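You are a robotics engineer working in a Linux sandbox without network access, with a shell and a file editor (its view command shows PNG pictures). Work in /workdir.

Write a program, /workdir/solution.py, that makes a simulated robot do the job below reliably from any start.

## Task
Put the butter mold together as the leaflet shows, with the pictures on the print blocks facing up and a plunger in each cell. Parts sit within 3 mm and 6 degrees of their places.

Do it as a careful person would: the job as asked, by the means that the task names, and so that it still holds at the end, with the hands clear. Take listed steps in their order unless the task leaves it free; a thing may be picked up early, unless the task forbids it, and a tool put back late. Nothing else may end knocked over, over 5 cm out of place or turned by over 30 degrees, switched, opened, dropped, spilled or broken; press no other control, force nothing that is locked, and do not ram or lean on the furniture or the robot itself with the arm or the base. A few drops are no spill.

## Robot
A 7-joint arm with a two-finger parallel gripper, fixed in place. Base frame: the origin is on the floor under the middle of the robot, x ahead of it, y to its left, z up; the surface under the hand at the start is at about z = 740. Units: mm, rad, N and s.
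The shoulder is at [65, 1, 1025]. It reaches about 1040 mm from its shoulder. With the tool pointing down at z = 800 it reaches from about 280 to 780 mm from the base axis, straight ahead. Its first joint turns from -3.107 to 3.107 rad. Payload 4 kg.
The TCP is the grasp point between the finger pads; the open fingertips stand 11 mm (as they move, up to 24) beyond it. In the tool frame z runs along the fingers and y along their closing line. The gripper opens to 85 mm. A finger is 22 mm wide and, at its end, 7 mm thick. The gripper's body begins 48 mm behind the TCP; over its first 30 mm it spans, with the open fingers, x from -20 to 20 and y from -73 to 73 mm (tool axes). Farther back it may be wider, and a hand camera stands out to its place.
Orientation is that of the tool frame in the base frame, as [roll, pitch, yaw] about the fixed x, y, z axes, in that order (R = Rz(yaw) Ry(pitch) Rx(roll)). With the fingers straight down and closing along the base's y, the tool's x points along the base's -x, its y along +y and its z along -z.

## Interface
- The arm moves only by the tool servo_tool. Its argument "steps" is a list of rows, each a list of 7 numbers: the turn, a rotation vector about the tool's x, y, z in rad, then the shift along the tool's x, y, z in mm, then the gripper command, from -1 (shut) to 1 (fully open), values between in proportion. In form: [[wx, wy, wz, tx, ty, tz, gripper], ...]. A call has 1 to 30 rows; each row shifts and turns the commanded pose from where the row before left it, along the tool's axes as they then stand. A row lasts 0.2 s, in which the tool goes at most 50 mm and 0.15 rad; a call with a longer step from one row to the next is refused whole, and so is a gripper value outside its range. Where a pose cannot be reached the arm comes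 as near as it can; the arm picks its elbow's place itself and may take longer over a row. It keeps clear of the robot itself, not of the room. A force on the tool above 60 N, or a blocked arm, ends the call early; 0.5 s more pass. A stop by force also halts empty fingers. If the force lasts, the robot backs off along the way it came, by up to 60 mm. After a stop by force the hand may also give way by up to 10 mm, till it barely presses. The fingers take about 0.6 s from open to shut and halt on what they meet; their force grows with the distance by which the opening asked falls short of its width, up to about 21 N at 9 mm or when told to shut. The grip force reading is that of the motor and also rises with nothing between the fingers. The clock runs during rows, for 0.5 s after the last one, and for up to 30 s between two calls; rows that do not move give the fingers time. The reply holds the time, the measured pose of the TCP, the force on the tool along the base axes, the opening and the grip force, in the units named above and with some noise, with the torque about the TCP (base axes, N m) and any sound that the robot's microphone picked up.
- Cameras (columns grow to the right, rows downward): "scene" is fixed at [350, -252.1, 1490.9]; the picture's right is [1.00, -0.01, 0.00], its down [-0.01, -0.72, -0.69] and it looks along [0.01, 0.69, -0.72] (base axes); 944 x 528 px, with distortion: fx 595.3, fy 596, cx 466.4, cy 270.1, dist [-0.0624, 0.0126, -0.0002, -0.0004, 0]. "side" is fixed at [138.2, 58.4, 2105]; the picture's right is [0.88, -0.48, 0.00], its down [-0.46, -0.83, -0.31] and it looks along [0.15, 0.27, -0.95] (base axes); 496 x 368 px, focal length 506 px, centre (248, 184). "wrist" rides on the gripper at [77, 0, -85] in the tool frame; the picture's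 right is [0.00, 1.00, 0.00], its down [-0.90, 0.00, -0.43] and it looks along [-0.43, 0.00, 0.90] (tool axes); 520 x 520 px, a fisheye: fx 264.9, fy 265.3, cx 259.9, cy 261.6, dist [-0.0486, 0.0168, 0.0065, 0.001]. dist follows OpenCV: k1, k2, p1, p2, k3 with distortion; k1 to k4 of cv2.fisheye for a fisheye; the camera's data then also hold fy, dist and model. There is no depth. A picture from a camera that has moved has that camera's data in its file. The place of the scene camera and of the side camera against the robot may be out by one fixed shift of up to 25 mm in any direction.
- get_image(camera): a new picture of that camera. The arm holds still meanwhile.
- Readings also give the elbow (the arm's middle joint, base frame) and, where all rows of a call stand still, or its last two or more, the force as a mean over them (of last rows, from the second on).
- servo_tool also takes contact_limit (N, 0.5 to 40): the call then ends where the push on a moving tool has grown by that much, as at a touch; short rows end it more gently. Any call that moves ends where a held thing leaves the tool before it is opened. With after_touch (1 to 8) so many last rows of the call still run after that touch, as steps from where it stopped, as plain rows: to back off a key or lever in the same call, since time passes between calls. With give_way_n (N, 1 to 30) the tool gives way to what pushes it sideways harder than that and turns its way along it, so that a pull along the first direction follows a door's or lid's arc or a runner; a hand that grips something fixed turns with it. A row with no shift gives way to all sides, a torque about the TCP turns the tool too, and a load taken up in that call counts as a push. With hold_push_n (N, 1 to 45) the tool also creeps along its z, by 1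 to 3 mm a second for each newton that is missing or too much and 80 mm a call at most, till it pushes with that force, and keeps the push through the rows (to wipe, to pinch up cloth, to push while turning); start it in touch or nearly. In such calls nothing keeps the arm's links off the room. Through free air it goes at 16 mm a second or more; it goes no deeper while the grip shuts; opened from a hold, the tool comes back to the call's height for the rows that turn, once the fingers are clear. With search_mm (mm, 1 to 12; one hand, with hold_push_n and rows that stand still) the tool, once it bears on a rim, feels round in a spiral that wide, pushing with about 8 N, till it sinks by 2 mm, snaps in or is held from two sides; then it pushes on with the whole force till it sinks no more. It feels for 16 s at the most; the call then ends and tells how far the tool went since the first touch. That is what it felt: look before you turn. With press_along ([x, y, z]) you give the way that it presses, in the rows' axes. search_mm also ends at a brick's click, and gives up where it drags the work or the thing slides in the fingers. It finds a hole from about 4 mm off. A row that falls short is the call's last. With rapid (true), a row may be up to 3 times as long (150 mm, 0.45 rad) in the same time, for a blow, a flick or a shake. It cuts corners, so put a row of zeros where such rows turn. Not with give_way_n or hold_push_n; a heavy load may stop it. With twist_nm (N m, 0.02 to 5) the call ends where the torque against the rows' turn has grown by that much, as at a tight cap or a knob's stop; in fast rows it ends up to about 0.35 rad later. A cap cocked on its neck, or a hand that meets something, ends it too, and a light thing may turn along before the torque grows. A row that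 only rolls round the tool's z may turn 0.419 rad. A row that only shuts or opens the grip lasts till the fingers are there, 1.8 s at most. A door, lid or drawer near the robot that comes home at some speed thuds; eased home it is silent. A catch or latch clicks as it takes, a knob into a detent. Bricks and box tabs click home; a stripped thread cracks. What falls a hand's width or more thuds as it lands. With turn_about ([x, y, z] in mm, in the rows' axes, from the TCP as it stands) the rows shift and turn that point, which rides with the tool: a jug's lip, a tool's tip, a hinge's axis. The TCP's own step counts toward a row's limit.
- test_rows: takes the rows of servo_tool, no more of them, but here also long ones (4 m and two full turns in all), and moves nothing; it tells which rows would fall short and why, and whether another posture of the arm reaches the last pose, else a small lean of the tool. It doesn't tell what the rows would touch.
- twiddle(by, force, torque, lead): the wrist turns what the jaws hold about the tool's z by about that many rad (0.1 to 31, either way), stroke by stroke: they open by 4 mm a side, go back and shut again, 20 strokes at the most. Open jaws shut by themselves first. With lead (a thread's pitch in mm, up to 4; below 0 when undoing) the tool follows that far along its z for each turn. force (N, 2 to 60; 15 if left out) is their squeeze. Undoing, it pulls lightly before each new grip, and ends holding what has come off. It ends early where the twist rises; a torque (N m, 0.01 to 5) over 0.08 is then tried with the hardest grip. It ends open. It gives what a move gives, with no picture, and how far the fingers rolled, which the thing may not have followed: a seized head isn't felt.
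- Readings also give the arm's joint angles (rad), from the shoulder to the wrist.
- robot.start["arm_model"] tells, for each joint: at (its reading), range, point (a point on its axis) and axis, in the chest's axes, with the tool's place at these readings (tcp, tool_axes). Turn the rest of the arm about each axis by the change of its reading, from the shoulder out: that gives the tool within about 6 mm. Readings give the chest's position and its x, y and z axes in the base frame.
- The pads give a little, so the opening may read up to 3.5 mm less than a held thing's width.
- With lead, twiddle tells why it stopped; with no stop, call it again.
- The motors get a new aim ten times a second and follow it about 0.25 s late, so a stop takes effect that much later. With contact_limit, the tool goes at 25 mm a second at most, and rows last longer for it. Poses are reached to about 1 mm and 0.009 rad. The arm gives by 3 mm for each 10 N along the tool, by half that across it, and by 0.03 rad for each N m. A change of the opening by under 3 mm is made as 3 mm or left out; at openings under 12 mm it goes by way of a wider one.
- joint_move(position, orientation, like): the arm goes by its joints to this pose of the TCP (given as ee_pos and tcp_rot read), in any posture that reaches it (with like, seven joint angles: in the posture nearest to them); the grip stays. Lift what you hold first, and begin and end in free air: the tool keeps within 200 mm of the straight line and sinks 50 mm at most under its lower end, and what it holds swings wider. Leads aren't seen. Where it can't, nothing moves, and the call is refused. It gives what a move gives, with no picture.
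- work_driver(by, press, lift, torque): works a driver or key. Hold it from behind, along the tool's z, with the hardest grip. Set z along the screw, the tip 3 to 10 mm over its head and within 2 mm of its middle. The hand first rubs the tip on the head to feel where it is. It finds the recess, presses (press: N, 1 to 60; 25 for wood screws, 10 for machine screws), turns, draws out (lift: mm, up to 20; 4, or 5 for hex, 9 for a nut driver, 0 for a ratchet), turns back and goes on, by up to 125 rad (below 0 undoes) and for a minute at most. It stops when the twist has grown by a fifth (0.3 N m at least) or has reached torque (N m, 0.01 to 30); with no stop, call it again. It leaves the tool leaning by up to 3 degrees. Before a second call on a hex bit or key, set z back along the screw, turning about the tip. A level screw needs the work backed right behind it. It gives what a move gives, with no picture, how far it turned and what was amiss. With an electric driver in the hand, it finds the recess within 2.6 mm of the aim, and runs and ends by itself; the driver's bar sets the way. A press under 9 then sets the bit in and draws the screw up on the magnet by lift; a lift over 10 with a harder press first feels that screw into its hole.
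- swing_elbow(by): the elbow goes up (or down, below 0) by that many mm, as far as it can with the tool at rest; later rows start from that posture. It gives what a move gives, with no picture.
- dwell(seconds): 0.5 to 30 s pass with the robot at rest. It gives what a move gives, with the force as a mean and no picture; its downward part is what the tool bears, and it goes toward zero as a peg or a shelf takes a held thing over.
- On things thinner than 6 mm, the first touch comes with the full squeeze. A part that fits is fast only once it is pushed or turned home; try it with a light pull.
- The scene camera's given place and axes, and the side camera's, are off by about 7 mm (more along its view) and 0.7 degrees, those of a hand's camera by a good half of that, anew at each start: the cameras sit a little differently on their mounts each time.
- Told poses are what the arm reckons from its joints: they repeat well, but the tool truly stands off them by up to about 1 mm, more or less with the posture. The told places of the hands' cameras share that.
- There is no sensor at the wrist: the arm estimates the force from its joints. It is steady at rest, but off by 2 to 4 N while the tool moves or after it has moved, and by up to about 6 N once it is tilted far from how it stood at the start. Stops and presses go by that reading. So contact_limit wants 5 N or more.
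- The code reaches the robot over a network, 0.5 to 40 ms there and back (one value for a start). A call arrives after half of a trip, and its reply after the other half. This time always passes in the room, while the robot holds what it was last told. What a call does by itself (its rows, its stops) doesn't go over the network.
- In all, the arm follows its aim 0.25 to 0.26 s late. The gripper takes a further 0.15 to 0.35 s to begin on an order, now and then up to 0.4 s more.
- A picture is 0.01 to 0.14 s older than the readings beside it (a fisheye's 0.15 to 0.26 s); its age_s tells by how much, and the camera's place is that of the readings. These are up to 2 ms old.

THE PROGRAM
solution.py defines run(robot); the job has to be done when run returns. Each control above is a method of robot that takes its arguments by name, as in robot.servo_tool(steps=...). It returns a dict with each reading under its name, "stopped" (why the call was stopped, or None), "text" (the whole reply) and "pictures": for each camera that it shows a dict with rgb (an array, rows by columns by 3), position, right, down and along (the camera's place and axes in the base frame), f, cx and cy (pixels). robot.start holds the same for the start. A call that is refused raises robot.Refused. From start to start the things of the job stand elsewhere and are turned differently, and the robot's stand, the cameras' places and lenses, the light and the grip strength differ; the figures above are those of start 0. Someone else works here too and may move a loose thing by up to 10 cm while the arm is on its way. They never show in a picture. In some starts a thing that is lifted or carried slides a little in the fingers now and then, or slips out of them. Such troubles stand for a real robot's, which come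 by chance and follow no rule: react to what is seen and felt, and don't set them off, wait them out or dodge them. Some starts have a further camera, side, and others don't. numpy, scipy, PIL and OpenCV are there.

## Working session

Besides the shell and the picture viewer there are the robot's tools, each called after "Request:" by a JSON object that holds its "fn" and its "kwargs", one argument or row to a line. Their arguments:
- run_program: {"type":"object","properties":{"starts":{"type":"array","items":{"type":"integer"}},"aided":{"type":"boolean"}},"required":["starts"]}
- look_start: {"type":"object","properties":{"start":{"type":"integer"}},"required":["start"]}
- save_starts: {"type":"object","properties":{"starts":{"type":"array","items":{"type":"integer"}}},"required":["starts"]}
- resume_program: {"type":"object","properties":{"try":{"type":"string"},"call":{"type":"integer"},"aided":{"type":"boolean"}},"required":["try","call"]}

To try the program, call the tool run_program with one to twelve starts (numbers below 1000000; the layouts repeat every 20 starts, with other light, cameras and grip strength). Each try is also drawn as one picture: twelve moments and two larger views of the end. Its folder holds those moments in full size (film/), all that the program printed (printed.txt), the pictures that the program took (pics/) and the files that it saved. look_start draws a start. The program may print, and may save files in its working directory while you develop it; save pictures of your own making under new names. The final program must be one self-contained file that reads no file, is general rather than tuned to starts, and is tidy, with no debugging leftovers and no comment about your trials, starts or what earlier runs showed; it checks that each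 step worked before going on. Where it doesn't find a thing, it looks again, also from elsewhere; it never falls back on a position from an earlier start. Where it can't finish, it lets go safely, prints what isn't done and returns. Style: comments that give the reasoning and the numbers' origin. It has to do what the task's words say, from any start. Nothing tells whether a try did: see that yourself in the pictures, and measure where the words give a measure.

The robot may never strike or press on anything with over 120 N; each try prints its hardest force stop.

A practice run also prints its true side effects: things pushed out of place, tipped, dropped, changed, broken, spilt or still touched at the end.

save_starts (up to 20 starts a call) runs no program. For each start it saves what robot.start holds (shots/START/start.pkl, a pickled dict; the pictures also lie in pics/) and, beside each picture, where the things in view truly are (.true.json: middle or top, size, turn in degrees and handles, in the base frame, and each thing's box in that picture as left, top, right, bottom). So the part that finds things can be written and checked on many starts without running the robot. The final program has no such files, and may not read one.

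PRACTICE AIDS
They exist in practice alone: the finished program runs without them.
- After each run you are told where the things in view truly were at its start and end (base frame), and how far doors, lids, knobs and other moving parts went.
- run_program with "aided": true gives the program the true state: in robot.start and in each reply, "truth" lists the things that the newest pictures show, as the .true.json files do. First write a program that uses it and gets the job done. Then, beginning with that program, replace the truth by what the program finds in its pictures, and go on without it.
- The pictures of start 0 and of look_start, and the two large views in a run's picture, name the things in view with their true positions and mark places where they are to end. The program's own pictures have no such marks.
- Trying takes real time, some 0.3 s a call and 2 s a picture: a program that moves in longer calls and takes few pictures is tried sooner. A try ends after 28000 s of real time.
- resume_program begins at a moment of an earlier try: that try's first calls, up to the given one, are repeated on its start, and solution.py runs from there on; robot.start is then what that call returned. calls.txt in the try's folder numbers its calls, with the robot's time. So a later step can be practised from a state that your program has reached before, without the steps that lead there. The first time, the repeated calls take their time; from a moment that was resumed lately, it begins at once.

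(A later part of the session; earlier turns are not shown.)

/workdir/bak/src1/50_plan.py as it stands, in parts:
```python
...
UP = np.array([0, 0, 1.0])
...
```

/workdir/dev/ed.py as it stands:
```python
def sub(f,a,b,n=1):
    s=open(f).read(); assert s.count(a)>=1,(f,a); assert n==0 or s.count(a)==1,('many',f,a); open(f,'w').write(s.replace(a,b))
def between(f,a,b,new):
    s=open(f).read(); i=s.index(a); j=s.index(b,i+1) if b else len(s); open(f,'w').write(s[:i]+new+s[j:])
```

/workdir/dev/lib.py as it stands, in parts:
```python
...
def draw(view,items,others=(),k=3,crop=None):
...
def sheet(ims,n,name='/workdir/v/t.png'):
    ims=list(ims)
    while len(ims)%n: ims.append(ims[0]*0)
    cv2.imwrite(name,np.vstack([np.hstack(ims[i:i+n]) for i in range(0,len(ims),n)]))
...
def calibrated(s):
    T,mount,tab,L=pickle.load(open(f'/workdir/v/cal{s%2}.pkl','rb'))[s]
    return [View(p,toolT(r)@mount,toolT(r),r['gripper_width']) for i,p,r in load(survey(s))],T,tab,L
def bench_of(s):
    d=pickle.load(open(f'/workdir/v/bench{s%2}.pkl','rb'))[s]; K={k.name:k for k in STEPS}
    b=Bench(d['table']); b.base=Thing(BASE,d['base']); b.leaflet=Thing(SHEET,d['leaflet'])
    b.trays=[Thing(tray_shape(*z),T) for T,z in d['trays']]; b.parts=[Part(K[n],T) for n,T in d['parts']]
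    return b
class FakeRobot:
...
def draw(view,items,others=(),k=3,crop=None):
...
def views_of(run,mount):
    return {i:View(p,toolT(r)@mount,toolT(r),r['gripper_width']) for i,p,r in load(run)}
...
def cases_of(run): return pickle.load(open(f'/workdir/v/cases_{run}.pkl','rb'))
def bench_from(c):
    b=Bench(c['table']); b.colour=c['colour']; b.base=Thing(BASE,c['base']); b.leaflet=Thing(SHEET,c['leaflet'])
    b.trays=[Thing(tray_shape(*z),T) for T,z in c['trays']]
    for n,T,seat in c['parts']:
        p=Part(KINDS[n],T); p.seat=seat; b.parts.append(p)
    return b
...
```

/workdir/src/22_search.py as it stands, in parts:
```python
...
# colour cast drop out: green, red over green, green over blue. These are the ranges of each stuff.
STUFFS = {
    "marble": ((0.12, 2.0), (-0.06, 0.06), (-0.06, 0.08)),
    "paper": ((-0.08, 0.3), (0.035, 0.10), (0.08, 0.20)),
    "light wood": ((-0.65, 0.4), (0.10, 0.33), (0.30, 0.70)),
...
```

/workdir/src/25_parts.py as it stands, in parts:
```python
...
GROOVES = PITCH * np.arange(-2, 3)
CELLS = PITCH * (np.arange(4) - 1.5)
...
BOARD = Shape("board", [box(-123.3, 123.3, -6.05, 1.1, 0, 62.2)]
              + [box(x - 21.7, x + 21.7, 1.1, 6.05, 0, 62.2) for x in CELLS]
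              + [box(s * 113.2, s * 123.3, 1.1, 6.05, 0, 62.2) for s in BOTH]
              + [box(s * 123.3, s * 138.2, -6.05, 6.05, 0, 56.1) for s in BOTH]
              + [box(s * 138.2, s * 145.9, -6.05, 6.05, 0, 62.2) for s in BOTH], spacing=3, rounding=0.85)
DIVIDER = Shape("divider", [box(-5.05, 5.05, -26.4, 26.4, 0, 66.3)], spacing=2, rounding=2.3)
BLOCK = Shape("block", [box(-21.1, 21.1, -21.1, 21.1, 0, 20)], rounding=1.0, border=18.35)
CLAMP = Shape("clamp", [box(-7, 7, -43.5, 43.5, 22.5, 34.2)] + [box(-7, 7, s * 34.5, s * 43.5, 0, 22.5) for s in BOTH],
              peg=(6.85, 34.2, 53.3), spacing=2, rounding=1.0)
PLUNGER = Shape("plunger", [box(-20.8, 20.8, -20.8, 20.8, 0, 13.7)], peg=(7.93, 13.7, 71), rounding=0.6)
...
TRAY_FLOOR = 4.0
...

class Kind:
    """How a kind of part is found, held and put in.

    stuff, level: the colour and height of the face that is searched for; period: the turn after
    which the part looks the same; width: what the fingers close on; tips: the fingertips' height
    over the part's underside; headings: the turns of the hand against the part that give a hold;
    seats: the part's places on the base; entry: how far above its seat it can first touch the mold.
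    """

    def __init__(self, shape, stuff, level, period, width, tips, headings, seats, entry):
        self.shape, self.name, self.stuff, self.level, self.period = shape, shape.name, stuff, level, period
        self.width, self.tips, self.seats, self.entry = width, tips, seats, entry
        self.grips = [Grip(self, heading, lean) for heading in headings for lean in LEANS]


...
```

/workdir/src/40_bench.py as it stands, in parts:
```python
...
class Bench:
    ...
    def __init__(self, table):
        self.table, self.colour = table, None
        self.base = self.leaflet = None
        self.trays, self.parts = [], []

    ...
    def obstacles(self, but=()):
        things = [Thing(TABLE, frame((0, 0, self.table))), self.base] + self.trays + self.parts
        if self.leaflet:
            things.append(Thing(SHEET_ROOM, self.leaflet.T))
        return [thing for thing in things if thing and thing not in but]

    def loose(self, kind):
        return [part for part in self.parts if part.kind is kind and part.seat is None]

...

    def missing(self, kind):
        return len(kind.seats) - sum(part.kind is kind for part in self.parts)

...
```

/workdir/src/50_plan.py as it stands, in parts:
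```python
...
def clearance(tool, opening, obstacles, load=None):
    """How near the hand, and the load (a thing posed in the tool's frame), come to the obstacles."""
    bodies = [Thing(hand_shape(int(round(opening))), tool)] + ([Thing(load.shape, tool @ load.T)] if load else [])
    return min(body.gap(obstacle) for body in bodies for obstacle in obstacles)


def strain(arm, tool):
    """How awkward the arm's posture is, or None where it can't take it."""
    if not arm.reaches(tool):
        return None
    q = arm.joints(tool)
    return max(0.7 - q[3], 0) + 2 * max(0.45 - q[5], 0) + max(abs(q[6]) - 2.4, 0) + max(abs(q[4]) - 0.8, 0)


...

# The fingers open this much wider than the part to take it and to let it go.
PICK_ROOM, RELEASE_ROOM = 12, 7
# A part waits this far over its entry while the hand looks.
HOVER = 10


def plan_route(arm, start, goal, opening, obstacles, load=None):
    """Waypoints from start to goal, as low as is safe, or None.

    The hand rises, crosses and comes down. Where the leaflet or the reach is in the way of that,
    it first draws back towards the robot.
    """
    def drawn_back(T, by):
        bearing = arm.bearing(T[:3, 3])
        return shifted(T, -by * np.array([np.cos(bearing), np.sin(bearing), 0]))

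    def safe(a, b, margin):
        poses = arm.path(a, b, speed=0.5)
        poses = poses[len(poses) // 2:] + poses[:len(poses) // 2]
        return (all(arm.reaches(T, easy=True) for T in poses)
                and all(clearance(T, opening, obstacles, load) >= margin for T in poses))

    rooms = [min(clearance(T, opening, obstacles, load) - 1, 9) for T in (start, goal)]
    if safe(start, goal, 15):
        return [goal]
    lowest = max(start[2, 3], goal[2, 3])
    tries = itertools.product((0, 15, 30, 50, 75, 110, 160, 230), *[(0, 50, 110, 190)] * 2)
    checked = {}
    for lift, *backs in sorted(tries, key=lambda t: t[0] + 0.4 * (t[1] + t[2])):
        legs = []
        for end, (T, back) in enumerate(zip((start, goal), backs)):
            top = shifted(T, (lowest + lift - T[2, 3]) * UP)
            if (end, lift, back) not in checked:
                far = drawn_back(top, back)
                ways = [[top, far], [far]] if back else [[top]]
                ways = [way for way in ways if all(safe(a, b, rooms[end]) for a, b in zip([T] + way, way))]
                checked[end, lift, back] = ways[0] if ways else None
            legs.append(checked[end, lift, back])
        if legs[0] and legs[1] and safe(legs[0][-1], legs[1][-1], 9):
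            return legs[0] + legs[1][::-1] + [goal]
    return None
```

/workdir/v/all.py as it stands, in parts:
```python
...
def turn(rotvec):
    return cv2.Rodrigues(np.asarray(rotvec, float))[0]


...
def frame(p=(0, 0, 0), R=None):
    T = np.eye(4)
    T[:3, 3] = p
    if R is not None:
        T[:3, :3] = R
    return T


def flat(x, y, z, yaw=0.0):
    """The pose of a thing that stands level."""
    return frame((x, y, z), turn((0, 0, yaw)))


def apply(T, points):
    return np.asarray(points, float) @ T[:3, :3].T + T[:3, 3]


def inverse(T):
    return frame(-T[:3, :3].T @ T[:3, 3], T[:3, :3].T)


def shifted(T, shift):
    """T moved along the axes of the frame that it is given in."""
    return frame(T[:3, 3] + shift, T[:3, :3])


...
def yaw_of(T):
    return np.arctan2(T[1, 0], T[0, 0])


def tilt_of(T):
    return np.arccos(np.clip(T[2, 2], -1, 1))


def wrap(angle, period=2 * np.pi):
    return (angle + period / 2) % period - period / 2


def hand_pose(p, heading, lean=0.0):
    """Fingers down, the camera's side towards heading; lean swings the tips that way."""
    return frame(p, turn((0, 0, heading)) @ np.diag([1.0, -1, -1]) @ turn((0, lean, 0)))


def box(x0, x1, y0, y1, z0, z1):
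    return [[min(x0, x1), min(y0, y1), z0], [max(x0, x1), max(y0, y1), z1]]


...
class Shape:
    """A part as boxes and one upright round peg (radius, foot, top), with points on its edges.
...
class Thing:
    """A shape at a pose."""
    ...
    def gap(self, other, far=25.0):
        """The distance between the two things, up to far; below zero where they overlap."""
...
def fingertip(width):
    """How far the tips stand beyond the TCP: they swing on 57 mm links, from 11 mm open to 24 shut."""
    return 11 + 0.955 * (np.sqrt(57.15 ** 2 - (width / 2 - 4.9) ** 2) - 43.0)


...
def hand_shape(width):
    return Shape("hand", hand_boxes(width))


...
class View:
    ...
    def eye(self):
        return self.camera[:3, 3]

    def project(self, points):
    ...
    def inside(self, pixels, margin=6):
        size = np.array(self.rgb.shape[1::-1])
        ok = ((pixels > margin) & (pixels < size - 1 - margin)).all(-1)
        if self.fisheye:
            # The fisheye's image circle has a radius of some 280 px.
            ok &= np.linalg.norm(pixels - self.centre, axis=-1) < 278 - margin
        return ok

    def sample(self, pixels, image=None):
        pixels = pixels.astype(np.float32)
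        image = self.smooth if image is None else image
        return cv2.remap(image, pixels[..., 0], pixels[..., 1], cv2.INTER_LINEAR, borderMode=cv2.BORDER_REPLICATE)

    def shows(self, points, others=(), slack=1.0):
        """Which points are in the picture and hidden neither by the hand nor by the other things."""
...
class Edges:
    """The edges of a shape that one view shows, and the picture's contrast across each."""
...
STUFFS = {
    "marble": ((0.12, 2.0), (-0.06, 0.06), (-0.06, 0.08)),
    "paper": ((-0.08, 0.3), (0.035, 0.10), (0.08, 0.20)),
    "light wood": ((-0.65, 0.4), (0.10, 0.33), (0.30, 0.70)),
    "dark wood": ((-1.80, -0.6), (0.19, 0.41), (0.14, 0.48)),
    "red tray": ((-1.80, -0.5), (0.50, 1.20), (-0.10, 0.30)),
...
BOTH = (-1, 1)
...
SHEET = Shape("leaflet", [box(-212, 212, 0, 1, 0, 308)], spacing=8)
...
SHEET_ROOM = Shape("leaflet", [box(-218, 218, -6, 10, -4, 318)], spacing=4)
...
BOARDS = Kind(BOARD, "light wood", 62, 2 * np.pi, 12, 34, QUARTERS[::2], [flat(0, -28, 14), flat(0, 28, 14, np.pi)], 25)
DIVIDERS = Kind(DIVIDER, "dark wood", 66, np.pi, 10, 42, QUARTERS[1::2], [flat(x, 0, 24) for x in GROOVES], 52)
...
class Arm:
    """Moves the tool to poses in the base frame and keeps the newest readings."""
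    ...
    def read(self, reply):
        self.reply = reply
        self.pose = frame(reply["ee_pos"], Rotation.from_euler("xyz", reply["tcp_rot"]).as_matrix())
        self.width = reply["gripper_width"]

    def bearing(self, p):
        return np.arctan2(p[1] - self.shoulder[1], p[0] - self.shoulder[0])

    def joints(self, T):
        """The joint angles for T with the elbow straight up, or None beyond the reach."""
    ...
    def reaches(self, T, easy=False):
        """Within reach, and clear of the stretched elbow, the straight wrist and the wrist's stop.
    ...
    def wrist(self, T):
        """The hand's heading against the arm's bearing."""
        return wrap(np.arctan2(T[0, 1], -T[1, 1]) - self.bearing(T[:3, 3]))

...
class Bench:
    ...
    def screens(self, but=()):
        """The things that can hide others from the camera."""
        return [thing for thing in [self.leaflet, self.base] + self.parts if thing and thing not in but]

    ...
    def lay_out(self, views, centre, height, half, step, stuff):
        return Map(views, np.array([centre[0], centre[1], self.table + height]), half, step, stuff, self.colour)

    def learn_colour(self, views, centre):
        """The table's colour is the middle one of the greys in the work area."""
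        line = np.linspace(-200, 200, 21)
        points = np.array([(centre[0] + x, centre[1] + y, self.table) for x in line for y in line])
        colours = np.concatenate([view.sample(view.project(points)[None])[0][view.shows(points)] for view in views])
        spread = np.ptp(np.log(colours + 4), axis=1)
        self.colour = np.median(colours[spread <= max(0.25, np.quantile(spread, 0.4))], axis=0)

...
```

View /workdir/v/t.png

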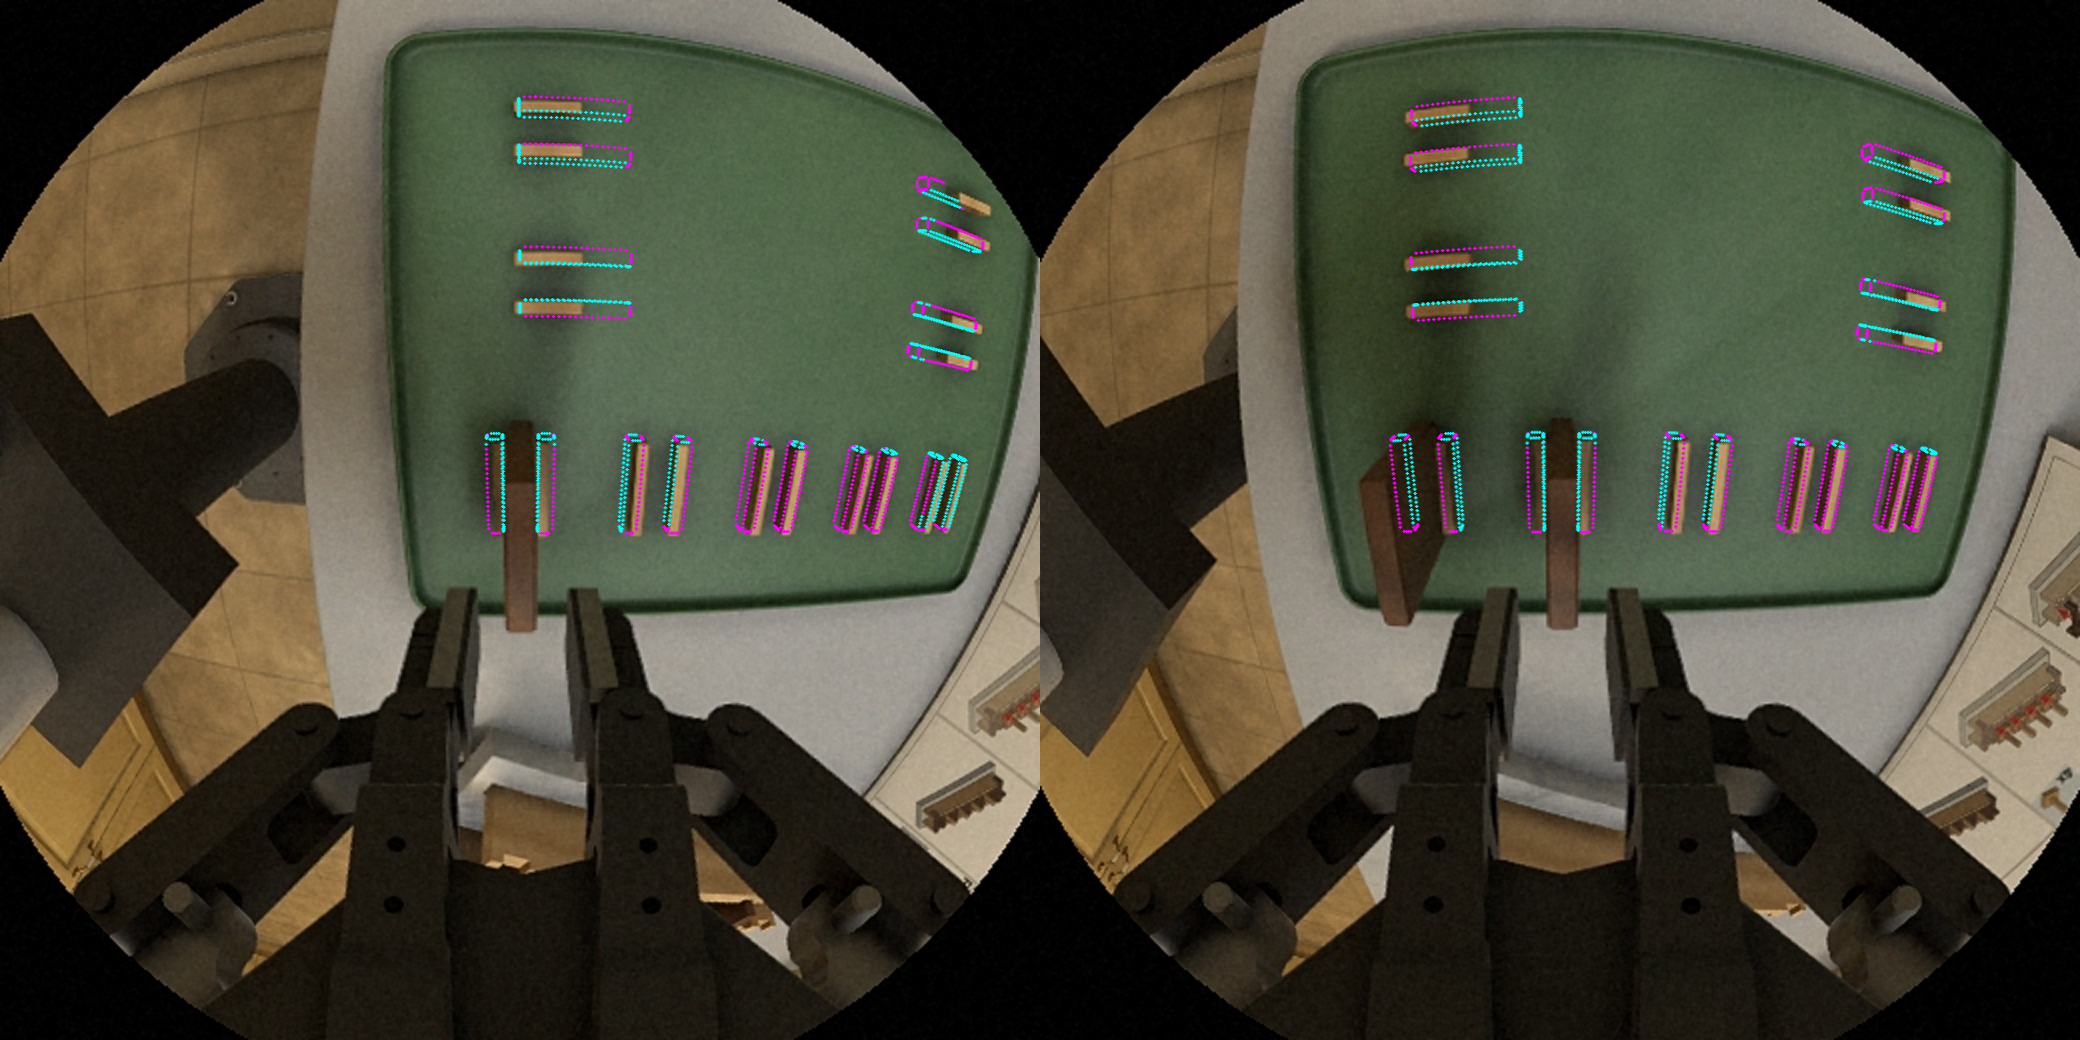

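```bash
cd /workdir && export OMP_NUM_THREADS=1 OPENBLAS_NUM_THREADS=1 && cat > v/a.py <<'EOF'
exec(open('/workdir/dev/lib.py').read())
from scipy.optimize import minimize
for run in ('011_start3','011_start8'):
  C=cases_of(run); V=views_of(run,C[-1]['mount']); idx=sorted(V)
  R=[c for c in C if c['name']=='refit' and c['parts'][c['part']][0]=='divider']
  b=bench_from(R[8]); b0=bench_from([c for c in C if c['name']=='refit'][0])
  vs=[V[c['call']] for c in (R[8],R[9],R[6],R[7])]
  for kind,x0 in ((DIVIDERS,[0,19,5.7,9.7,12]),(BOARDS,[85,109,6.6,10.6,12])):
    def sh(x):
        if kind is DIVIDERS: return Shape('s',[box(s*x[2],s*x[3],-x[1],x[1],0,x[4]) for s in BOTH],spacing=2)
        return Shape('s',[box(t*x[0],t*x[1],s*x[2],s*x[3],0,x[4]) for s in BOTH for t in BOTH],spacing=2)
    def score(x):
        s=sh(x); tot=n=0
        for p in b0.parts:
            if p.kind is kind:
                for v in vs:
                    e=Edges(s,p.T,v,b.screens(),1)
                    tot+=np.sqrt(e.contrast[:,2]).sum(); n+=len(e.points)
        return -tot/n
    r=minimize(score,x0,method='Nelder-Mead',options=dict(maxfev=150,initial_simplex=np.vstack([x0,x0+np.diag([1.5,1.5,.7,.7,2])])))
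    print(kind.name,r.x,r.fun)
  print([ (inverse(t.T)@p.T)[:3,3] for t in b0.trays[:1] for p in b0.parts if p.kind in (BOARDS,DIVIDERS)], [t.shape.half for t in b0.trays])
EOF
python3 v/a.py
```

```text
divider [ 0.46 19.52  6.   10.28 11.17] -3.995176315307617
board [ 88.57 112.74   6.99  11.49   7.5 ] -4.096179008483887
[array([-6.27, 18.16,  4.  ]), array([-6.21, 78.61,  4.  ]), array([-116.65,  -61.48,    4.  ]), array([-61.69, -61.79,   4.  ]), array([103.58, -61.91,   4.  ]), array([ -6.97, -61.65,   4.  ]), array([ 48.48, -61.95,   4.  ])] [array([161.75, 127.12]), array([149.49, 124.04])]
divider [ 0.67 19.65  5.85 10.28 10.46] -4.275858402252197
board [ 88.21 111.41   6.85  11.37   9.46] -4.66485595703125
[array([-5.83, 18.33,  4.  ]), array([-6.05, 78.74,  4.  ]), array([-115.86,  -61.84,    4.  ]), array([-60.97, -61.78,   4.  ]), array([ -5.88, -61.42,   4.  ]), array([ 49.82, -61.89,   4.  ]), array([104.57, -61.43,   4.  ])] [array([161.3 , 127.24]), array([149.49, 124.04])]
```

```bash
cd /workdir && export OMP_NUM_THREADS=1 OPENBLAS_NUM_THREADS=1 && cat > v/a.py <<'EOF'
exec(open('/workdir/dev/lib.py').read())
STUFFS['table']=((-0.6,0.15),(-0.07,0.07),(-0.09,0.09))
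ims=[]
for s in (0,5,7,13,14,18):
    V,T,tab,L=calibrated(s); b=bench_of(s); c=b.base.T[:3,3]; views=V[:3]
    b.learn_colour(views,c); m=b.lay_out(views,c,0,600,2.5,'table')
    rgb=0;W=0
    for v in views:
        w=v.shows(m.points[::4,::4].reshape(-1,3)).reshape(m.points[::4,::4].shape[:2]).astype(np.float32); w=cv2.resize(w,m.like.shape)
        rgb=rgb+v.sample(v.project(m.points))*w[...,None]; W=W+w
    im=(rgb/(W[...,None]+1e-3))[...,::-1].astype(np.uint8).copy()
    cs,_=cv2.findContours((m.like>0.7).astype(np.uint8),cv2.RETR_LIST,cv2.CHAIN_APPROX_NONE); cv2.drawContours(im,cs,-1,(255,0,0),1)
    px=lambda p:tuple(np.rint((np.array(p[:2])-m.points[0,0,:2])/2.5).astype(int))
    arm=Arm(FakeRobot(s))
    for r in (350,500,715): cv2.circle(im,px(arm.shoulder),int(r/2.5),(0,255,255),1)
    for t in b.parts+[b.base]+b.trays+[Thing(SHEET_ROOM,b.leaflet.T)]:
        h=cv2.convexHull(np.array([px(p) for p in apply(t.T,t.shape.points)])); cv2.polylines(im,[h],True,(255,0,255),1)
    im=im[::-1].copy(); cv2.putText(im,str(s),(5,20),0,.7,(255,255,255),2); ims.append(im)
sheet(ims,3)
EOF
python3 v/a.py
```

```text
(no output)
```

View /workdir/v/t.png

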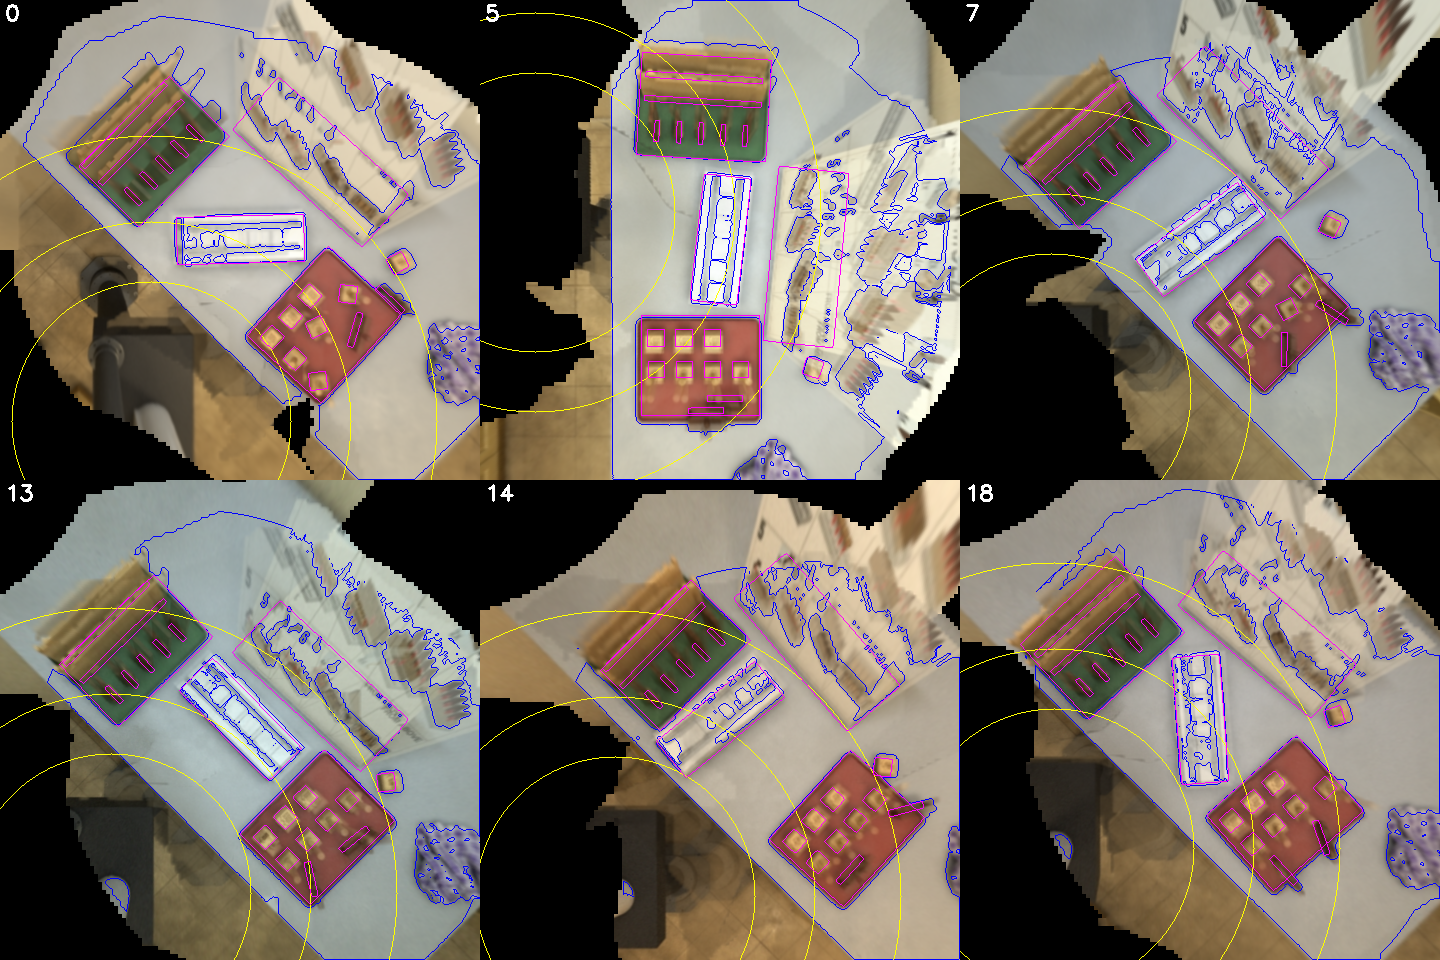

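```bash
cd /workdir && export OMP_NUM_THREADS=1 OPENBLAS_NUM_THREADS=1 && python3 - <<'EOF'
exec(open('dev/ed.py').read())
sub('src/22_search.py','''STUFFS = {
''','''STUFFS = {
    "table": ((-0.6, 0.15), (-0.07, 0.07), (-0.09, 0.09)),
''')
f='src/25_parts.py'
between(f,'class Kind:',None,'''# The strips on the green tray between which boards and dividers stand.
BOARD_HOLDER = Shape("holder", [box(a * 88, a * 112, b * 7, b * 11.3, 0, 12) for a in BOTH for b in BOTH], spacing=4)
DIVIDER_HOLDER = Shape("holder", [box(s * 6, s * 10.3, -20, 20, 0, 12) for s in BOTH], spacing=4)

LEANS = (0, 0.15, 0.3, 0.45, 0.6, -0.15, -0.3)
QUARTERS = np.pi / 2 * np.arange(4)
ALL_ROUND = np.pi / 8 * np.arange(16)


class Grip:
    """One way to hold a part, in the part's frame.

    tool is the hand's pose; pads is a frame amid the held faces, with y along the closing line
    and z along the peg if that is what is held; cost is 0 for a firm hold and 1 for none.
    """

    def __init__(self, shape, tool, pads, width, on_peg, cost=0.0):
        self.shape, self.tool, self.pads, self.width, self.on_peg, self.cost = shape, tool, pads, width, on_peg, cost

    def drawn_back(self, T):
        """The hand's pose straight behind its hold of the part at T, with the fingertips 28 mm clear of it."""
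        tool, points, tip = T @ self.tool, apply(T, self.shape.skin), fingertip(self.width)
        behind = tip - apply(inverse(tool), points)[:, 2].min()
        above = points[:, 2].max() - apply(tool, [(x, 0, tip) for x in (-11, 11)])[:, 2].min()
        return tool @ frame((0, 0, -28 - min(behind, above / max(-tool[2, 2], 0.1))))

    @functools.cached_property
    def fits(self):
        """Whether the hand gets there and shuts without touching the rest of the part."""
        part = Thing(self.shape, np.eye(4))
        return all(Thing(hand_shape(int(self.width + room)), self.tool @ frame((0, 0, -back))).gap(part) > 0.8
                   for room, back in ((3, 0), (12, 0), (12, 15)))


class Kind:
    """How a kind of part is found, held and put in.

    stuff, level: the colour and height of the face that is searched for; period: the turn after
    which the part looks the same; width: what the fingers close on; tips: the fingertips' height
    over the part's underside; headings: the turns of the hand against the part that give a hold;
    seats: the part's places on the base; entry: how far above its seat it can first touch the mold;
    snag: the least height at which it can catch; handles: the boxes by which it can be held in need.
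    """

    def __init__(self, shape, stuff, level, period, width, tips, headings, seats, entry, snag, handles):
        self.shape, self.name, self.stuff, self.level, self.period = shape, shape.name, stuff, level, period
        self.seats, self.entry, self.snag, self.handles = seats, entry, snag, np.array(handles, float)
        self.turns = [flat(0, 0, 0, yaw) for yaw in np.arange(0, 6.28, period)]
        self.grips = []
        depth = (shape.height - tips) / 2
        for heading, lean in itertools.product(headings, LEANS):
            # The pads meet the part halfway up the held stretch. A lean dips one corner of the 22 mm wide fingers.
            pads = flat(0, 0, tips + depth * np.cos(lean) + 11 * abs(np.sin(lean)), heading)
            tool = hand_pose(pads[:3, 3], heading, lean) @ frame((0, 0, depth - fingertip(width)))
            self.grips.append(Grip(shape, tool, pads, width, bool(shape.peg)))

    def faces(self):
        """Pairs of opposite faces that the fingers can span: their frame, half sizes and distance, and whether on the peg."""
        for low, high in self.handles:
            for R in (np.eye(3), turn((0, 0, np.pi / 2)), turn((np.pi / 2, 0, 0))):
                size = np.abs(R.T @ (high - low))
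                if size[1] < 70:
                    yield frame((low + high) / 2, R), size[::2] / 2, size[1], False
        if self.shape.peg:
            r, foot, top = self.shape.peg
            for heading in QUARTERS[:2]:
                yield flat(0, 0, (foot + top) / 2, heading), np.array([4, (top - foot) / 2]), 2 * r, True

    @functools.cached_property
    def spare_grips(self):
        """Holds from any side, for parts that lie fallen or far off. Each has at least 80 mm2 of pad on the part."""
        grips = []
        pad = np.array([(x, 0, z) for x in np.arange(-10, 11, 2) for z in np.arange(-29, 0, 2)])
        for (face, half, width, on_peg), heading, lean in itertools.product(
                self.faces(), QUARTERS[::2], np.pi / 12 * np.arange(24)):
            hand = hand_pose((0, 0, 0), heading, lean)
            for aside, depth in itertools.product((0, -8, 8), range(-27, 16, 3)):
                points = apply(hand, pad + (aside, 0, depth))
                points = points[(np.abs(points[:, ::2]) < half).all(1)]
                if 4 * len(points) >= 80:
                    tool = face @ hand @ frame((aside, 0, depth - fingertip(width)))
                    cost = max(1 - 4 * len(points) / 400, 0) + 0.005 * np.linalg.norm(points.mean(0))
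                    grips.append(Grip(self.shape, tool, face @ frame(points.mean(0)), width, on_peg, cost))
        return grips


# The leaflet's steps 2 to 6, in its order. The fingertips end 3 mm over the base (blocks), over the
# dividers (plungers) and just over the clamp's bar.
BLOCKS = Kind(BLOCK, "light wood", level=20, period=np.pi / 2, width=42, tips=7.5, headings=QUARTERS,
              seats=[flat(x, 0, 19.1) for x in CELLS], entry=5, snag=4, handles=BLOCK.boxes)
BOARDS = Kind(BOARD, "light wood", level=62, period=2 * np.pi, width=12, tips=34, headings=QUARTERS[::2],
              seats=[flat(0, -28, 14), flat(0, 28, 14, np.pi)], entry=25, snag=4.5,
              handles=[box(-45, 45, -6.05, 6.05, 0, 62.2)])
DIVIDERS = Kind(DIVIDER, "dark wood", level=66, period=np.pi, width=10, tips=42, headings=QUARTERS[1::2],
                seats=[flat(x, 0, 24) for x in GROOVES], entry=52, snag=15, handles=DIVIDER.boxes)
CLAMPS = Kind(CLAMP, "dark wood", level=34, period=np.pi, width=14, tips=35.5, headings=ALL_ROUND,
              seats=[flat(s * 130.75, 0, 47.6) for s in BOTH], entry=28, snag=4, handles=CLAMP.boxes)
PLUNGERS = Kind(PLUNGER, "light wood", level=13.5, period=np.pi / 2, width=16, tips=53.5, headings=ALL_ROUND,
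                seats=[flat(x, 0, 39.1) for x in CELLS], entry=51, snag=15, handles=PLUNGER.boxes)
STEPS = (BLOCKS, BOARDS, DIVIDERS, CLAMPS, PLUNGERS)


class Part(Thing):
    """A loose part, or with seat (an index into its kind's seats) one that is in the mold."""

    def __init__(self, kind, T):
        super().__init__(kind.shape, T)
        self.kind, self.seat = kind, None
        # Grips that were tried in vain where it now lies.
        self.failed = []

    @property
    def level(self):
        return tilt_of(self.T) < 1e-6
''')
f='src/40_bench.py'
sub(f,"        self.base = self.leaflet = None\n        self.trays, self.parts = [], []","        self.base = self.leaflet = self.bare = None\n        self.trays, self.holders, self.parts = [], [], []")
sub(f,"self.base] + self.trays + self.parts","self.base] + self.trays + self.holders + self.parts")
sub(f,'''    def missing(self, kind):''','''    def find_bare_table(self, views, centre):
        """Keeps the points that aren't sure to be bare table: those of another colour, or beyond trays and leaflet."""
        laid = self.lay_out(views, centre, 0, 600, 5, "table")
        corners = np.vstack([apply(thing.T, thing.shape.points) for thing in self.trays + [self.leaflet]])
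        within = np.zeros(laid.like.shape, np.uint8)
        cv2.fillConvexPoly(within, cv2.convexHull(((corners - laid.points[0, 0])[:, :2] / laid.step).astype(np.int32)), 1)
        self.not_bare = cKDTree(laid.points[(laid.like < 0.7) | (within == 0)][:, :2])

    def floor_under(self, points):
        """The height of the tray or bare table under all these points with 15 mm to spare, or None."""
        for tray in self.trays:
            if (np.abs(apply(inverse(tray.T), points)[:, :2]) < tray.shape.half - 23).all():
                return self.table + TRAY_FLOOR
        return self.table if self.not_bare.query(points[:, :2])[0].min() > 15 else None

    def note_holders(self):
        self.holders = [Thing(BOARD_HOLDER if part.kind is BOARDS else DIVIDER_HOLDER, part.T)
                        for part in self.loose(BOARDS) + self.loose(DIVIDERS) if part.T[2, 3] > self.table + 2]

    def missing(self, kind):''')
sub(f,"self.base = self.leaflet = self.bare = None","self.base = self.leaflet = self.not_bare = None")
f='src/50_plan.py'
between(f,'def strain(','def plan_route','''# The fingers open this much wider than the part to take it and to let it go.
PICK_ROOM, RELEASE_ROOM = 12, 7
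# A part waits this far over its entry while the hand looks.
HOVER = 10


def strain(arm, tool):
    """How awkward the arm's posture is, or None where it can't take it."""
    if not arm.reaches(tool):
        return None
    q = arm.joints(tool)
    lean = 0.5 * np.arccos(min(-tool[2, 2], 1)) + 0.1 * (tool[2, 0] < -0.1)
    return lean + max(0.7 - q[3], 0) + 2 * max(0.45 - q[5], 0) + max(abs(q[6]) - 2.4, 0) + max(abs(q[4]) - 0.8, 0)


def tightness(arm, grip, T, room, rise, obstacles):
    """The cost of how near the hand comes to things at the part's pose T, or None where that is not safe.

    The open hand comes or goes along its own axis, and the shut one straight up or down by rise.
    """
    hold, back = T @ grip.tool, grip.drawn_back(T)
    if not (arm.reaches(back) and arm.reaches(shifted(hold, (rise + 15) * UP))):
        return None
    poses = [(shifted(hold, u * (back - hold)[:3, 3]), grip.width + room) for u in (0, 0.25, 0.6, 1)]
    poses += [(shifted(hold, u * rise * UP), grip.width) for u in (0, 0.4, 1)]
    least = 25.0
    for pose, opening in poses:
        least = min(least, clearance(pose, opening, obstacles))
        if least < 1.2:
            return None
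    return 0.15 * max(2.5 - least, 0)


class Goal:
    """A pose to put a part in: a seat, with its index and the part's turn in it, or else a free spot."""

    def __init__(self, T, seat=None, turned=None, cost=0.0):
        self.T, self.seat, self.turned, self.cost = T, seat, turned, cost


def plan_transfer(arm, bench, part, grips, goals):
    """The best (cost, part, grip, goal) by which the part can be taken to one of the goals, or None.

    The hand holds the part in the same way at both ends.
    """
    obstacles = bench.obstacles(but=[part])
    floor = [obstacles[0]]
    choices = []
    for grip in grips:
        start = part.T @ grip.tool
        first = strain(arm, start) if start[2, 2] < -0.25 and grip not in part.failed else None
        if first is None or clearance(start, grip.width, floor) < 1.2:
            continue
        for goal in goals:
            end = goal.T @ grip.tool
            if end[2, 2] > -0.25:
                break
            last = strain(arm, end)
            if last is not None:
                swing = abs(arm.wrist(end) - arm.wrist(start))
                choices.append((grip.cost + goal.cost + first + last + 0.03 * swing, grip, goal))
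    picks, best = {}, (np.inf,)
    for cost, grip, goal in sorted(choices, key=lambda choice: choice[0]):
        if cost >= best[0]:
            break
        if grip not in picks:
            usable = grip in part.kind.grips or grip.fits
            picks[grip] = tightness(arm, grip, part.T, PICK_ROOM, 20, obstacles) if usable else None
        if picks[grip] is not None:
            rise = HOVER + (0 if goal.seat is None else part.kind.entry)
            put = tightness(arm, grip, goal.T, RELEASE_ROOM, rise, obstacles)
            if put is not None and cost + picks[grip] + put < best[0]:
                best = cost + picks[grip] + put, part, grip, goal
    return best if best[0] < np.inf else None


def free_spots(arm, bench, part, rest):
    """Goals where the part, turned by rest from upright, can be set down: for each yaw the nearest few at an easy reach."""
    shape = part.shape
    middle = shape.bounds[0].mean(0)
    outline = apply(frame(R=rest), shape.skin - middle)
    others = [thing for thing in bench.obstacles(but=[part])[1:] if thing not in bench.trays]
    line = np.arange(-500, 500, 25)
    spots = bench.base.T[:2, 3] + np.array(list(itertools.product(line, line)))
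    costs = (np.abs(np.linalg.norm(spots - arm.shoulder[:2], axis=1) - 520) / 400
             + np.linalg.norm(spots - part.T[:2, 3], axis=1) / 1000)
    goals = []
    for yaw in ALL_ROUND:
        found = []
        for i in np.argsort(costs)[:700]:
            if len(found) == 4 or any(np.linalg.norm(spots[i] - spots[j]) < 70 for j in found):
                continue
            floor = bench.floor_under(apply(flat(*spots[i], 0, yaw), outline[::6]))
            if floor:
                T = flat(*spots[i], floor - outline[:, 2].min(), yaw) @ frame(-rest @ middle, rest)
                if min(Thing(shape, T).gap(other) for other in others) > 20:
                    found.append(i)
                    goals.append(Goal(T, cost=costs[i]))
    return goals


''')
EOF
cat > v/a.py <<'EOF'
exec(open('/workdir/dev/lib.py').read())
import time
def full(s):
    V,T,tab,L=calibrated(s); b=bench_of(s); c=b.base.T[:3,3]; b.learn_colour(V[:3],c); b.find_bare_table(V[:3],c); b.note_holders()
    arm=Arm(FakeRobot(s)); return b,arm
t=time.time(); print([len(k.spare_grips) for k in STEPS],time.time()-t)
for s in (5,7,13,14,18):
    b,arm=full(s); t=time.time()
    p=max(b.loose(BLOCKS),key=lambda p:np.linalg.norm((p.T[:3,3]-arm.shoulder)[:2]))
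    goals=free_spots(arm,b,p,np.eye(3)); t1=time.time()-t
    r=plan_transfer(arm,b,p,BLOCKS.grips+BLOCKS.spare_grips,goals)
    print(s,len(goals),'%.1f %.1f'%(t1,time.time()-t),np.linalg.norm((p.T[:3,3]-arm.shoulder)[:2]),wrap(yaw_of(p.T)-arm.bearing(p.T[:3,3]),np.pi/2),r and (r[0],r[2].cost,arm.joints(p.T@r[2].tool),np.arccos(-(p.T@r[2].tool)[2,2])))
EOF
python3 v/a.py
```

```text
[4296, 3480, 4456, 8956, 6088] 2.545475721359253
5 64 4.5 5.0 795.5261594302445 0.20392084545709022 None
7 64 1.9 2.5 812.4071202832212 0.6101910271789857 (np.float64(1.0066193747172434), 0.0, array([ 0.42,  1.27,  0.  ,  0.63, -0.37,  0.93,  0.9 ]), np.float64(0.45487647510640833))
13 64 2.4 3.4 739.9875685870351 -0.25579393635818504 (np.float64(1.7648353287657872), np.float64(0.8048183060317495), array([ 0.42,  1.1 ,  0.  ,  0.93,  0.09,  0.86, -0.34]), np.float64(0.259470004728428))
14 64 1.1 3.2 740.9956859503479 -0.5534620780227553 (np.float64(1.5059050027216085), np.float64(0.7521832816515239), array([ 0.35,  1.25,  0.  ,  0.6 , -0.27,  1.19,  1.2 ]), np.float64(0.27412960820633053))
18 64 1.6 2.2 774.7501986600445 -0.13299511319894075 None
```

```bash
cd /workdir && export OMP_NUM_THREADS=1 OPENBLAS_NUM_THREADS=1 && python3 - <<'EOF'
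exec(open('dev/ed.py').read())
f='src/25_parts.py'
between(f,'    def faces(self):','    @functools.cached_property\n    def spare_grips','')
sub(f,'self.faces(), QUARTERS[::2]','self.handles, QUARTERS[::2]')
sub(f,'handles: the boxes by which it can be held in need.','handles: where else it can be held in need.')
sub(f,'np.array(handles, float)\n','handles\n')
sub(f,'class Kind:','''def sides(corners):
    """The handles on a box: for each pair of sides that the fingers span, its frame, half sizes and width."""
    low, high = np.array(corners, float)
    axes = (np.eye(3), turn((0, 0, np.pi / 2)), turn((np.pi / 2, 0, 0)))
    sizes = [np.abs(R.T @ (high - low)) for R in axes]
    return [(frame((low + high) / 2, R), size[::2] / 2, size[1], False) for R, size in zip(axes, sizes) if size[1] < 70]


def ridges(radius, foot, top, heading=0.0):
    """The handles on a peg or on two opposite upright edges. The pads touch along a line, which counts as 8 mm wide."""
    return [(flat(0, 0, (foot + top) / 2, heading + quarter), np.array([4, (top - foot) / 2]), 2 * radius, True)
            for quarter in QUARTERS[:2]]


class Kind:''')
sub(f,'handles=BLOCK.boxes)','\n              handles=sides(BLOCK.boxes[0]) + ridges(29.8, 0, 20, np.pi / 4))')
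sub(f,'snag=4, \n','snag=4,\n')
sub(f,'handles=[box(-45, 45, -6.05, 6.05, 0, 62.2)])','handles=sides(box(-45, 45, -6.05, 6.05, 0, 62.2)))')
sub(f,'handles=DIVIDER.boxes)','handles=sides(DIVIDER.boxes[0]))')
sub(f,' handles=CLAMP.boxes)','\n              handles=ridges(*CLAMP.peg) + [handle for b in CLAMP.boxes for handle in sides(b)])')
sub(f,' handles=PLUNGER.boxes)','\n                handles=ridges(*PLUNGER.peg) + sides(PLUNGER.boxes[0]))')
EOF
python3 v/a.py
```

```text
[5760, 3480, 4456, 8956, 6088] 2.348764657974243
5 64 3.9 5.7 795.5261594302445 0.20392084545709022 (np.float64(2.4592327087699406), np.float64(0.8252239965112589), array([-0.79,  1.35,  0.  ,  0.64, -0.88,  1.08,  1.67]), np.float64(0.7900570965936601))
7 64 2.5 3.4 812.4071202832212 0.6101910271789857 (np.float64(1.0066193747172434), 0.0, array([ 0.42,  1.27,  0.  ,  0.63, -0.37,  0.93,  0.9 ]), np.float64(0.45487647510640833))
13 64 3.0 5.1 739.9875685870351 -0.25579393635818504 (np.float64(1.639372313063172), np.float64(0.756231498343084), array([ 0.32,  1.15,  0.  ,  0.86, -0.19,  0.93,  0.69]), np.float64(0.26173832129158886))
14 64 1.2 3.2 740.9956859503479 -0.5534620780227553 (np.float64(1.2560269746113721), np.float64(0.723158911657305), array([ 0.42,  1.14,  0.  ,  0.88, -0.1 ,  0.87,  0.32]), np.float64(0.268600692889148))
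18 64 1.6 3.4 774.7501986600445 -0.13299511319894075 None
```

```bash
cd /workdir && export OMP_NUM_THREADS=1 OPENBLAS_NUM_THREADS=1 && cat >> dev/lib.py <<'EOF'
def full(s):
    V,T,tab,L=calibrated(s); b=bench_of(s); c=b.base.T[:3,3]; b.learn_colour(V[:3],c); b.find_bare_table(V[:3],c); b.note_holders()
    arm=Arm(FakeRobot(s)); return b,arm
EOF
cat > v/a.py <<'EOF'
exec(open('/workdir/dev/lib.py').read())
for s in (5,13,18):
    b,arm=full(s)
    p=max(b.loose(BLOCKS),key=lambda p:np.linalg.norm((p.T[:3,3]-arm.shoulder)[:2]))
    Lf=flat(*b.leaflet.T[:3,3],yaw_of(b.leaflet.T)); r=inverse(Lf)@p.T
    print(s,'block in leaflet frame',r[:3,3],np.degrees(wrap(yaw_of(r),np.pi/2)),'robot',apply(inverse(Lf),arm.shoulder))
    obs=b.obstacles(but=[p]); out=[]
    for g in BLOCKS.grips+BLOCKS.spare_grips:
        T=p.T@g.tool
        if T[2,2]<-0.25 and arm.reaches(T) and clearance(T,g.width,obs[:1])>1.2:
            cs=[clearance(T,g.width+12,[o]) for o in obs]
            out.append((min(cs),obs[np.argmin(cs)].shape.name,round(g.cost,2),g.width,np.arccos(-T[2,2]).round(2),round(arm.wrist(T),2),arm.joints(T).round(2)))
    for o in sorted(out,key=lambda o:-o[0])[:5]: print('  ',o)
V,T,tab,L=calibrated(18); c=p.T[:3,3]
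vs=sorted([v for v in V if v.shows(c[None])[0]],key=lambda v:np.linalg.norm(v.eye-c))[:2]
sheet([draw(v,[(BLOCK,p.T),(SHEET,b.leaflet.T)],k=3,crop=None)[:,:][max(0,int(v.project(c)[1]*3)-400):][:800,max(0,min(760,int(v.project(c)[0]*3)-400)):][:,:800] for v in vs[:1]],1)
EOF
python3 v/a.py
```

```text
5 block in leaflet frame [275.01 123.73  -2.21] -12.194628370437458 robot [ -47.01 -603.7   280.2 ]
   (np.float64(12.149476852240763), 'table', np.float64(0.83), 59.6, np.float64(0.79), np.float64(1.0), array([-0.79,  1.35,  0.  ,  0.64, -0.88,  1.08,  1.67]))
   (np.float64(10.038062584982253), 'table', np.float64(0.79), 59.6, np.float64(0.79), np.float64(1.0), array([-0.78,  1.36,  0.  ,  0.63, -0.88,  1.07,  1.67]))
   (np.float64(9.494328926157426), 'table', np.float64(0.77), 59.6, np.float64(1.05), np.float64(1.0), array([-0.86,  1.43,  0.  ,  0.69, -1.21,  1.13,  1.97]))
   (np.float64(8.006430474496131), 'table', np.float64(0.75), 59.6, np.float64(1.05), np.float64(1.0), array([-0.85,  1.43,  0.  ,  0.69, -1.21,  1.13,  1.97]))
   (np.float64(7.926648317723743), 'table', np.float64(0.72), 59.6, np.float64(0.79), np.float64(0.99), array([-0.78,  1.36,  0.  ,  0.62, -0.88,  1.07,  1.67]))
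13 block in leaflet frame [283.76  17.25  -2.98] -39.79076859422161 robot [ -30.55 -652.66  282.06]
   (np.float64(12.232972586357146), 'table', np.float64(0.75), np.float64(42.2), np.float64(0.53), np.float64(1.33), array([ 0.15,  1.35,  0.  ,  0.45, -0.54,  1.36,  1.67]))
   (np.float64(12.227125839050316), 'table', np.float64(0.75), np.float64(42.2), np.float64(0.53), np.float64(-1.81), array([ 0.15,  1.35,  0.  ,  0.45, -0.54,  1.36, -1.47]))
   (np.float64(9.99357441588256), 'table', 0.0, 42, np.float64(0.6), np.float64(1.33), array([ 0.13,  1.37,  0.  ,  0.46, -0.62,  1.36,  1.71]))
   (np.float64(9.638247186905897), 'table', np.float64(0.57), np.float64(42.2), np.float64(0.53), np.float64(1.33), array([ 0.15,  1.36,  0.  ,  0.45, -0.54,  1.35,  1.67]))
   (np.float64(9.632400439599067), 'table', np.float64(0.57), np.float64(42.2), np.float64(0.53), np.float64(-1.81), array([ 0.15,  1.36,  0.  ,  0.45, -0.54,  1.35, -1.47]))
18 block in leaflet frame [259.52  34.39  -0.38] -31.88066758821587 robot [ -58.81 -671.94  281.36]
   (np.float64(-4.719660341454642), 'leaflet', np.float64(0.81), 59.6, np.float64(0.78), np.float64(0.66), array([ 0.21,  1.13,  0.  ,  1.21, -1.23,  0.62,  1.88]))
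   (np.float64(-4.782626620525775), 'leaflet', np.float64(0.76), 59.6, np.float64(0.78), np.float64(-2.48), array([ 0.21,  1.14,  0.  ,  1.21, -1.23,  0.62, -1.27]))
   (np.float64(-4.999507991202819), 'leaflet', np.float64(0.75), 59.6, np.float64(0.26), np.float64(0.66), array([ 0.36,  1.27,  0.  ,  0.59, -0.19,  1.1 ,  0.8 ]))
   (np.float64(-5.058319963982309), 'leaflet', np.float64(0.81), 59.6, np.float64(0.26), np.float64(-2.48), array([ 0.36,  1.26,  0.  ,  0.59, -0.19,  1.1 , -2.34]))
   (np.float64(-5.140368850568393), 'leaflet', np.float64(0.81), 59.6, np.float64(0.26), np.float64(0.66), array([ 0.36,  1.26,  0.  ,  0.59, -0.19,  1.1 ,  0.8 ]))
```

View /workdir/v/t.png

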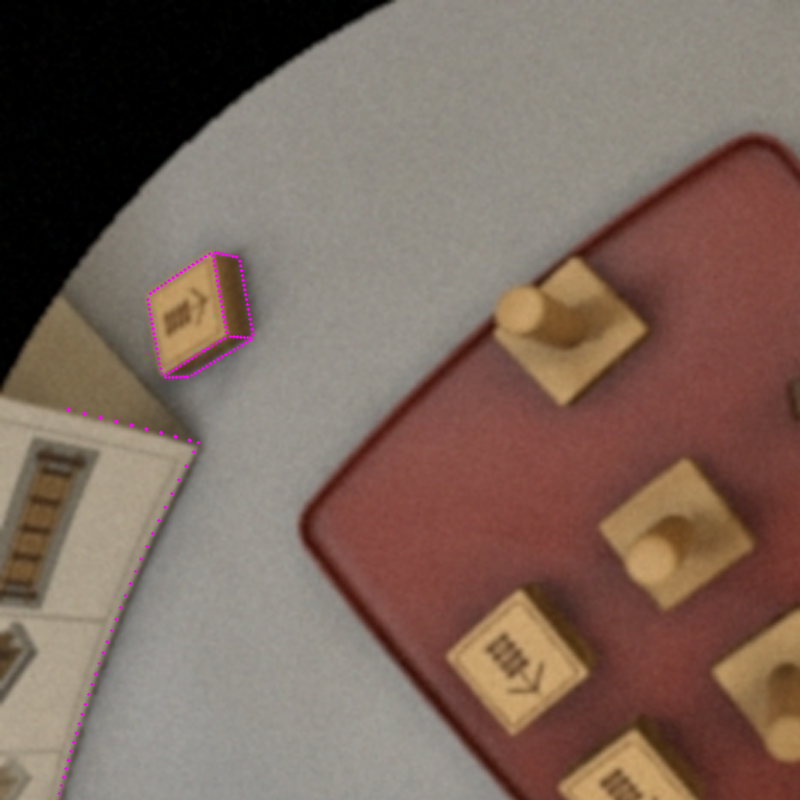

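```bash
cd /workdir && export OMP_NUM_THREADS=1 OPENBLAS_NUM_THREADS=1 && cat > v/a.py <<'EOF'
exec(open('/workdir/dev/lib.py').read())
ims=[]
def tent(L):
    F=flat(*L[:3,3],yaw_of(L))
    return [(SHEET,L),(Shape('f',[box(-212,212,0,306,-3,-2)],spacing=8),F)]
for s in (18,5):
    V,T,tab,L=calibrated(s); b=bench_of(s); F=flat(*b.leaflet.T[:3,3],yaw_of(b.leaflet.T))
    c=apply(F,(212,150,50))
    v=max([v for v in V if v.inside(v.project(c[None]))[0]],key=lambda v:apply(inverse(F),v.eye)[0])
    print(apply(inverse(F),v.eye)); ims.append(draw(v,tent(b.leaflet.T),k=1.5))
sheet(ims,2)
EOF
python3 v/a.py
```

```text
[ 394.47 -299.6   290.69]
[ 379.81 -194.49  292.45]
```

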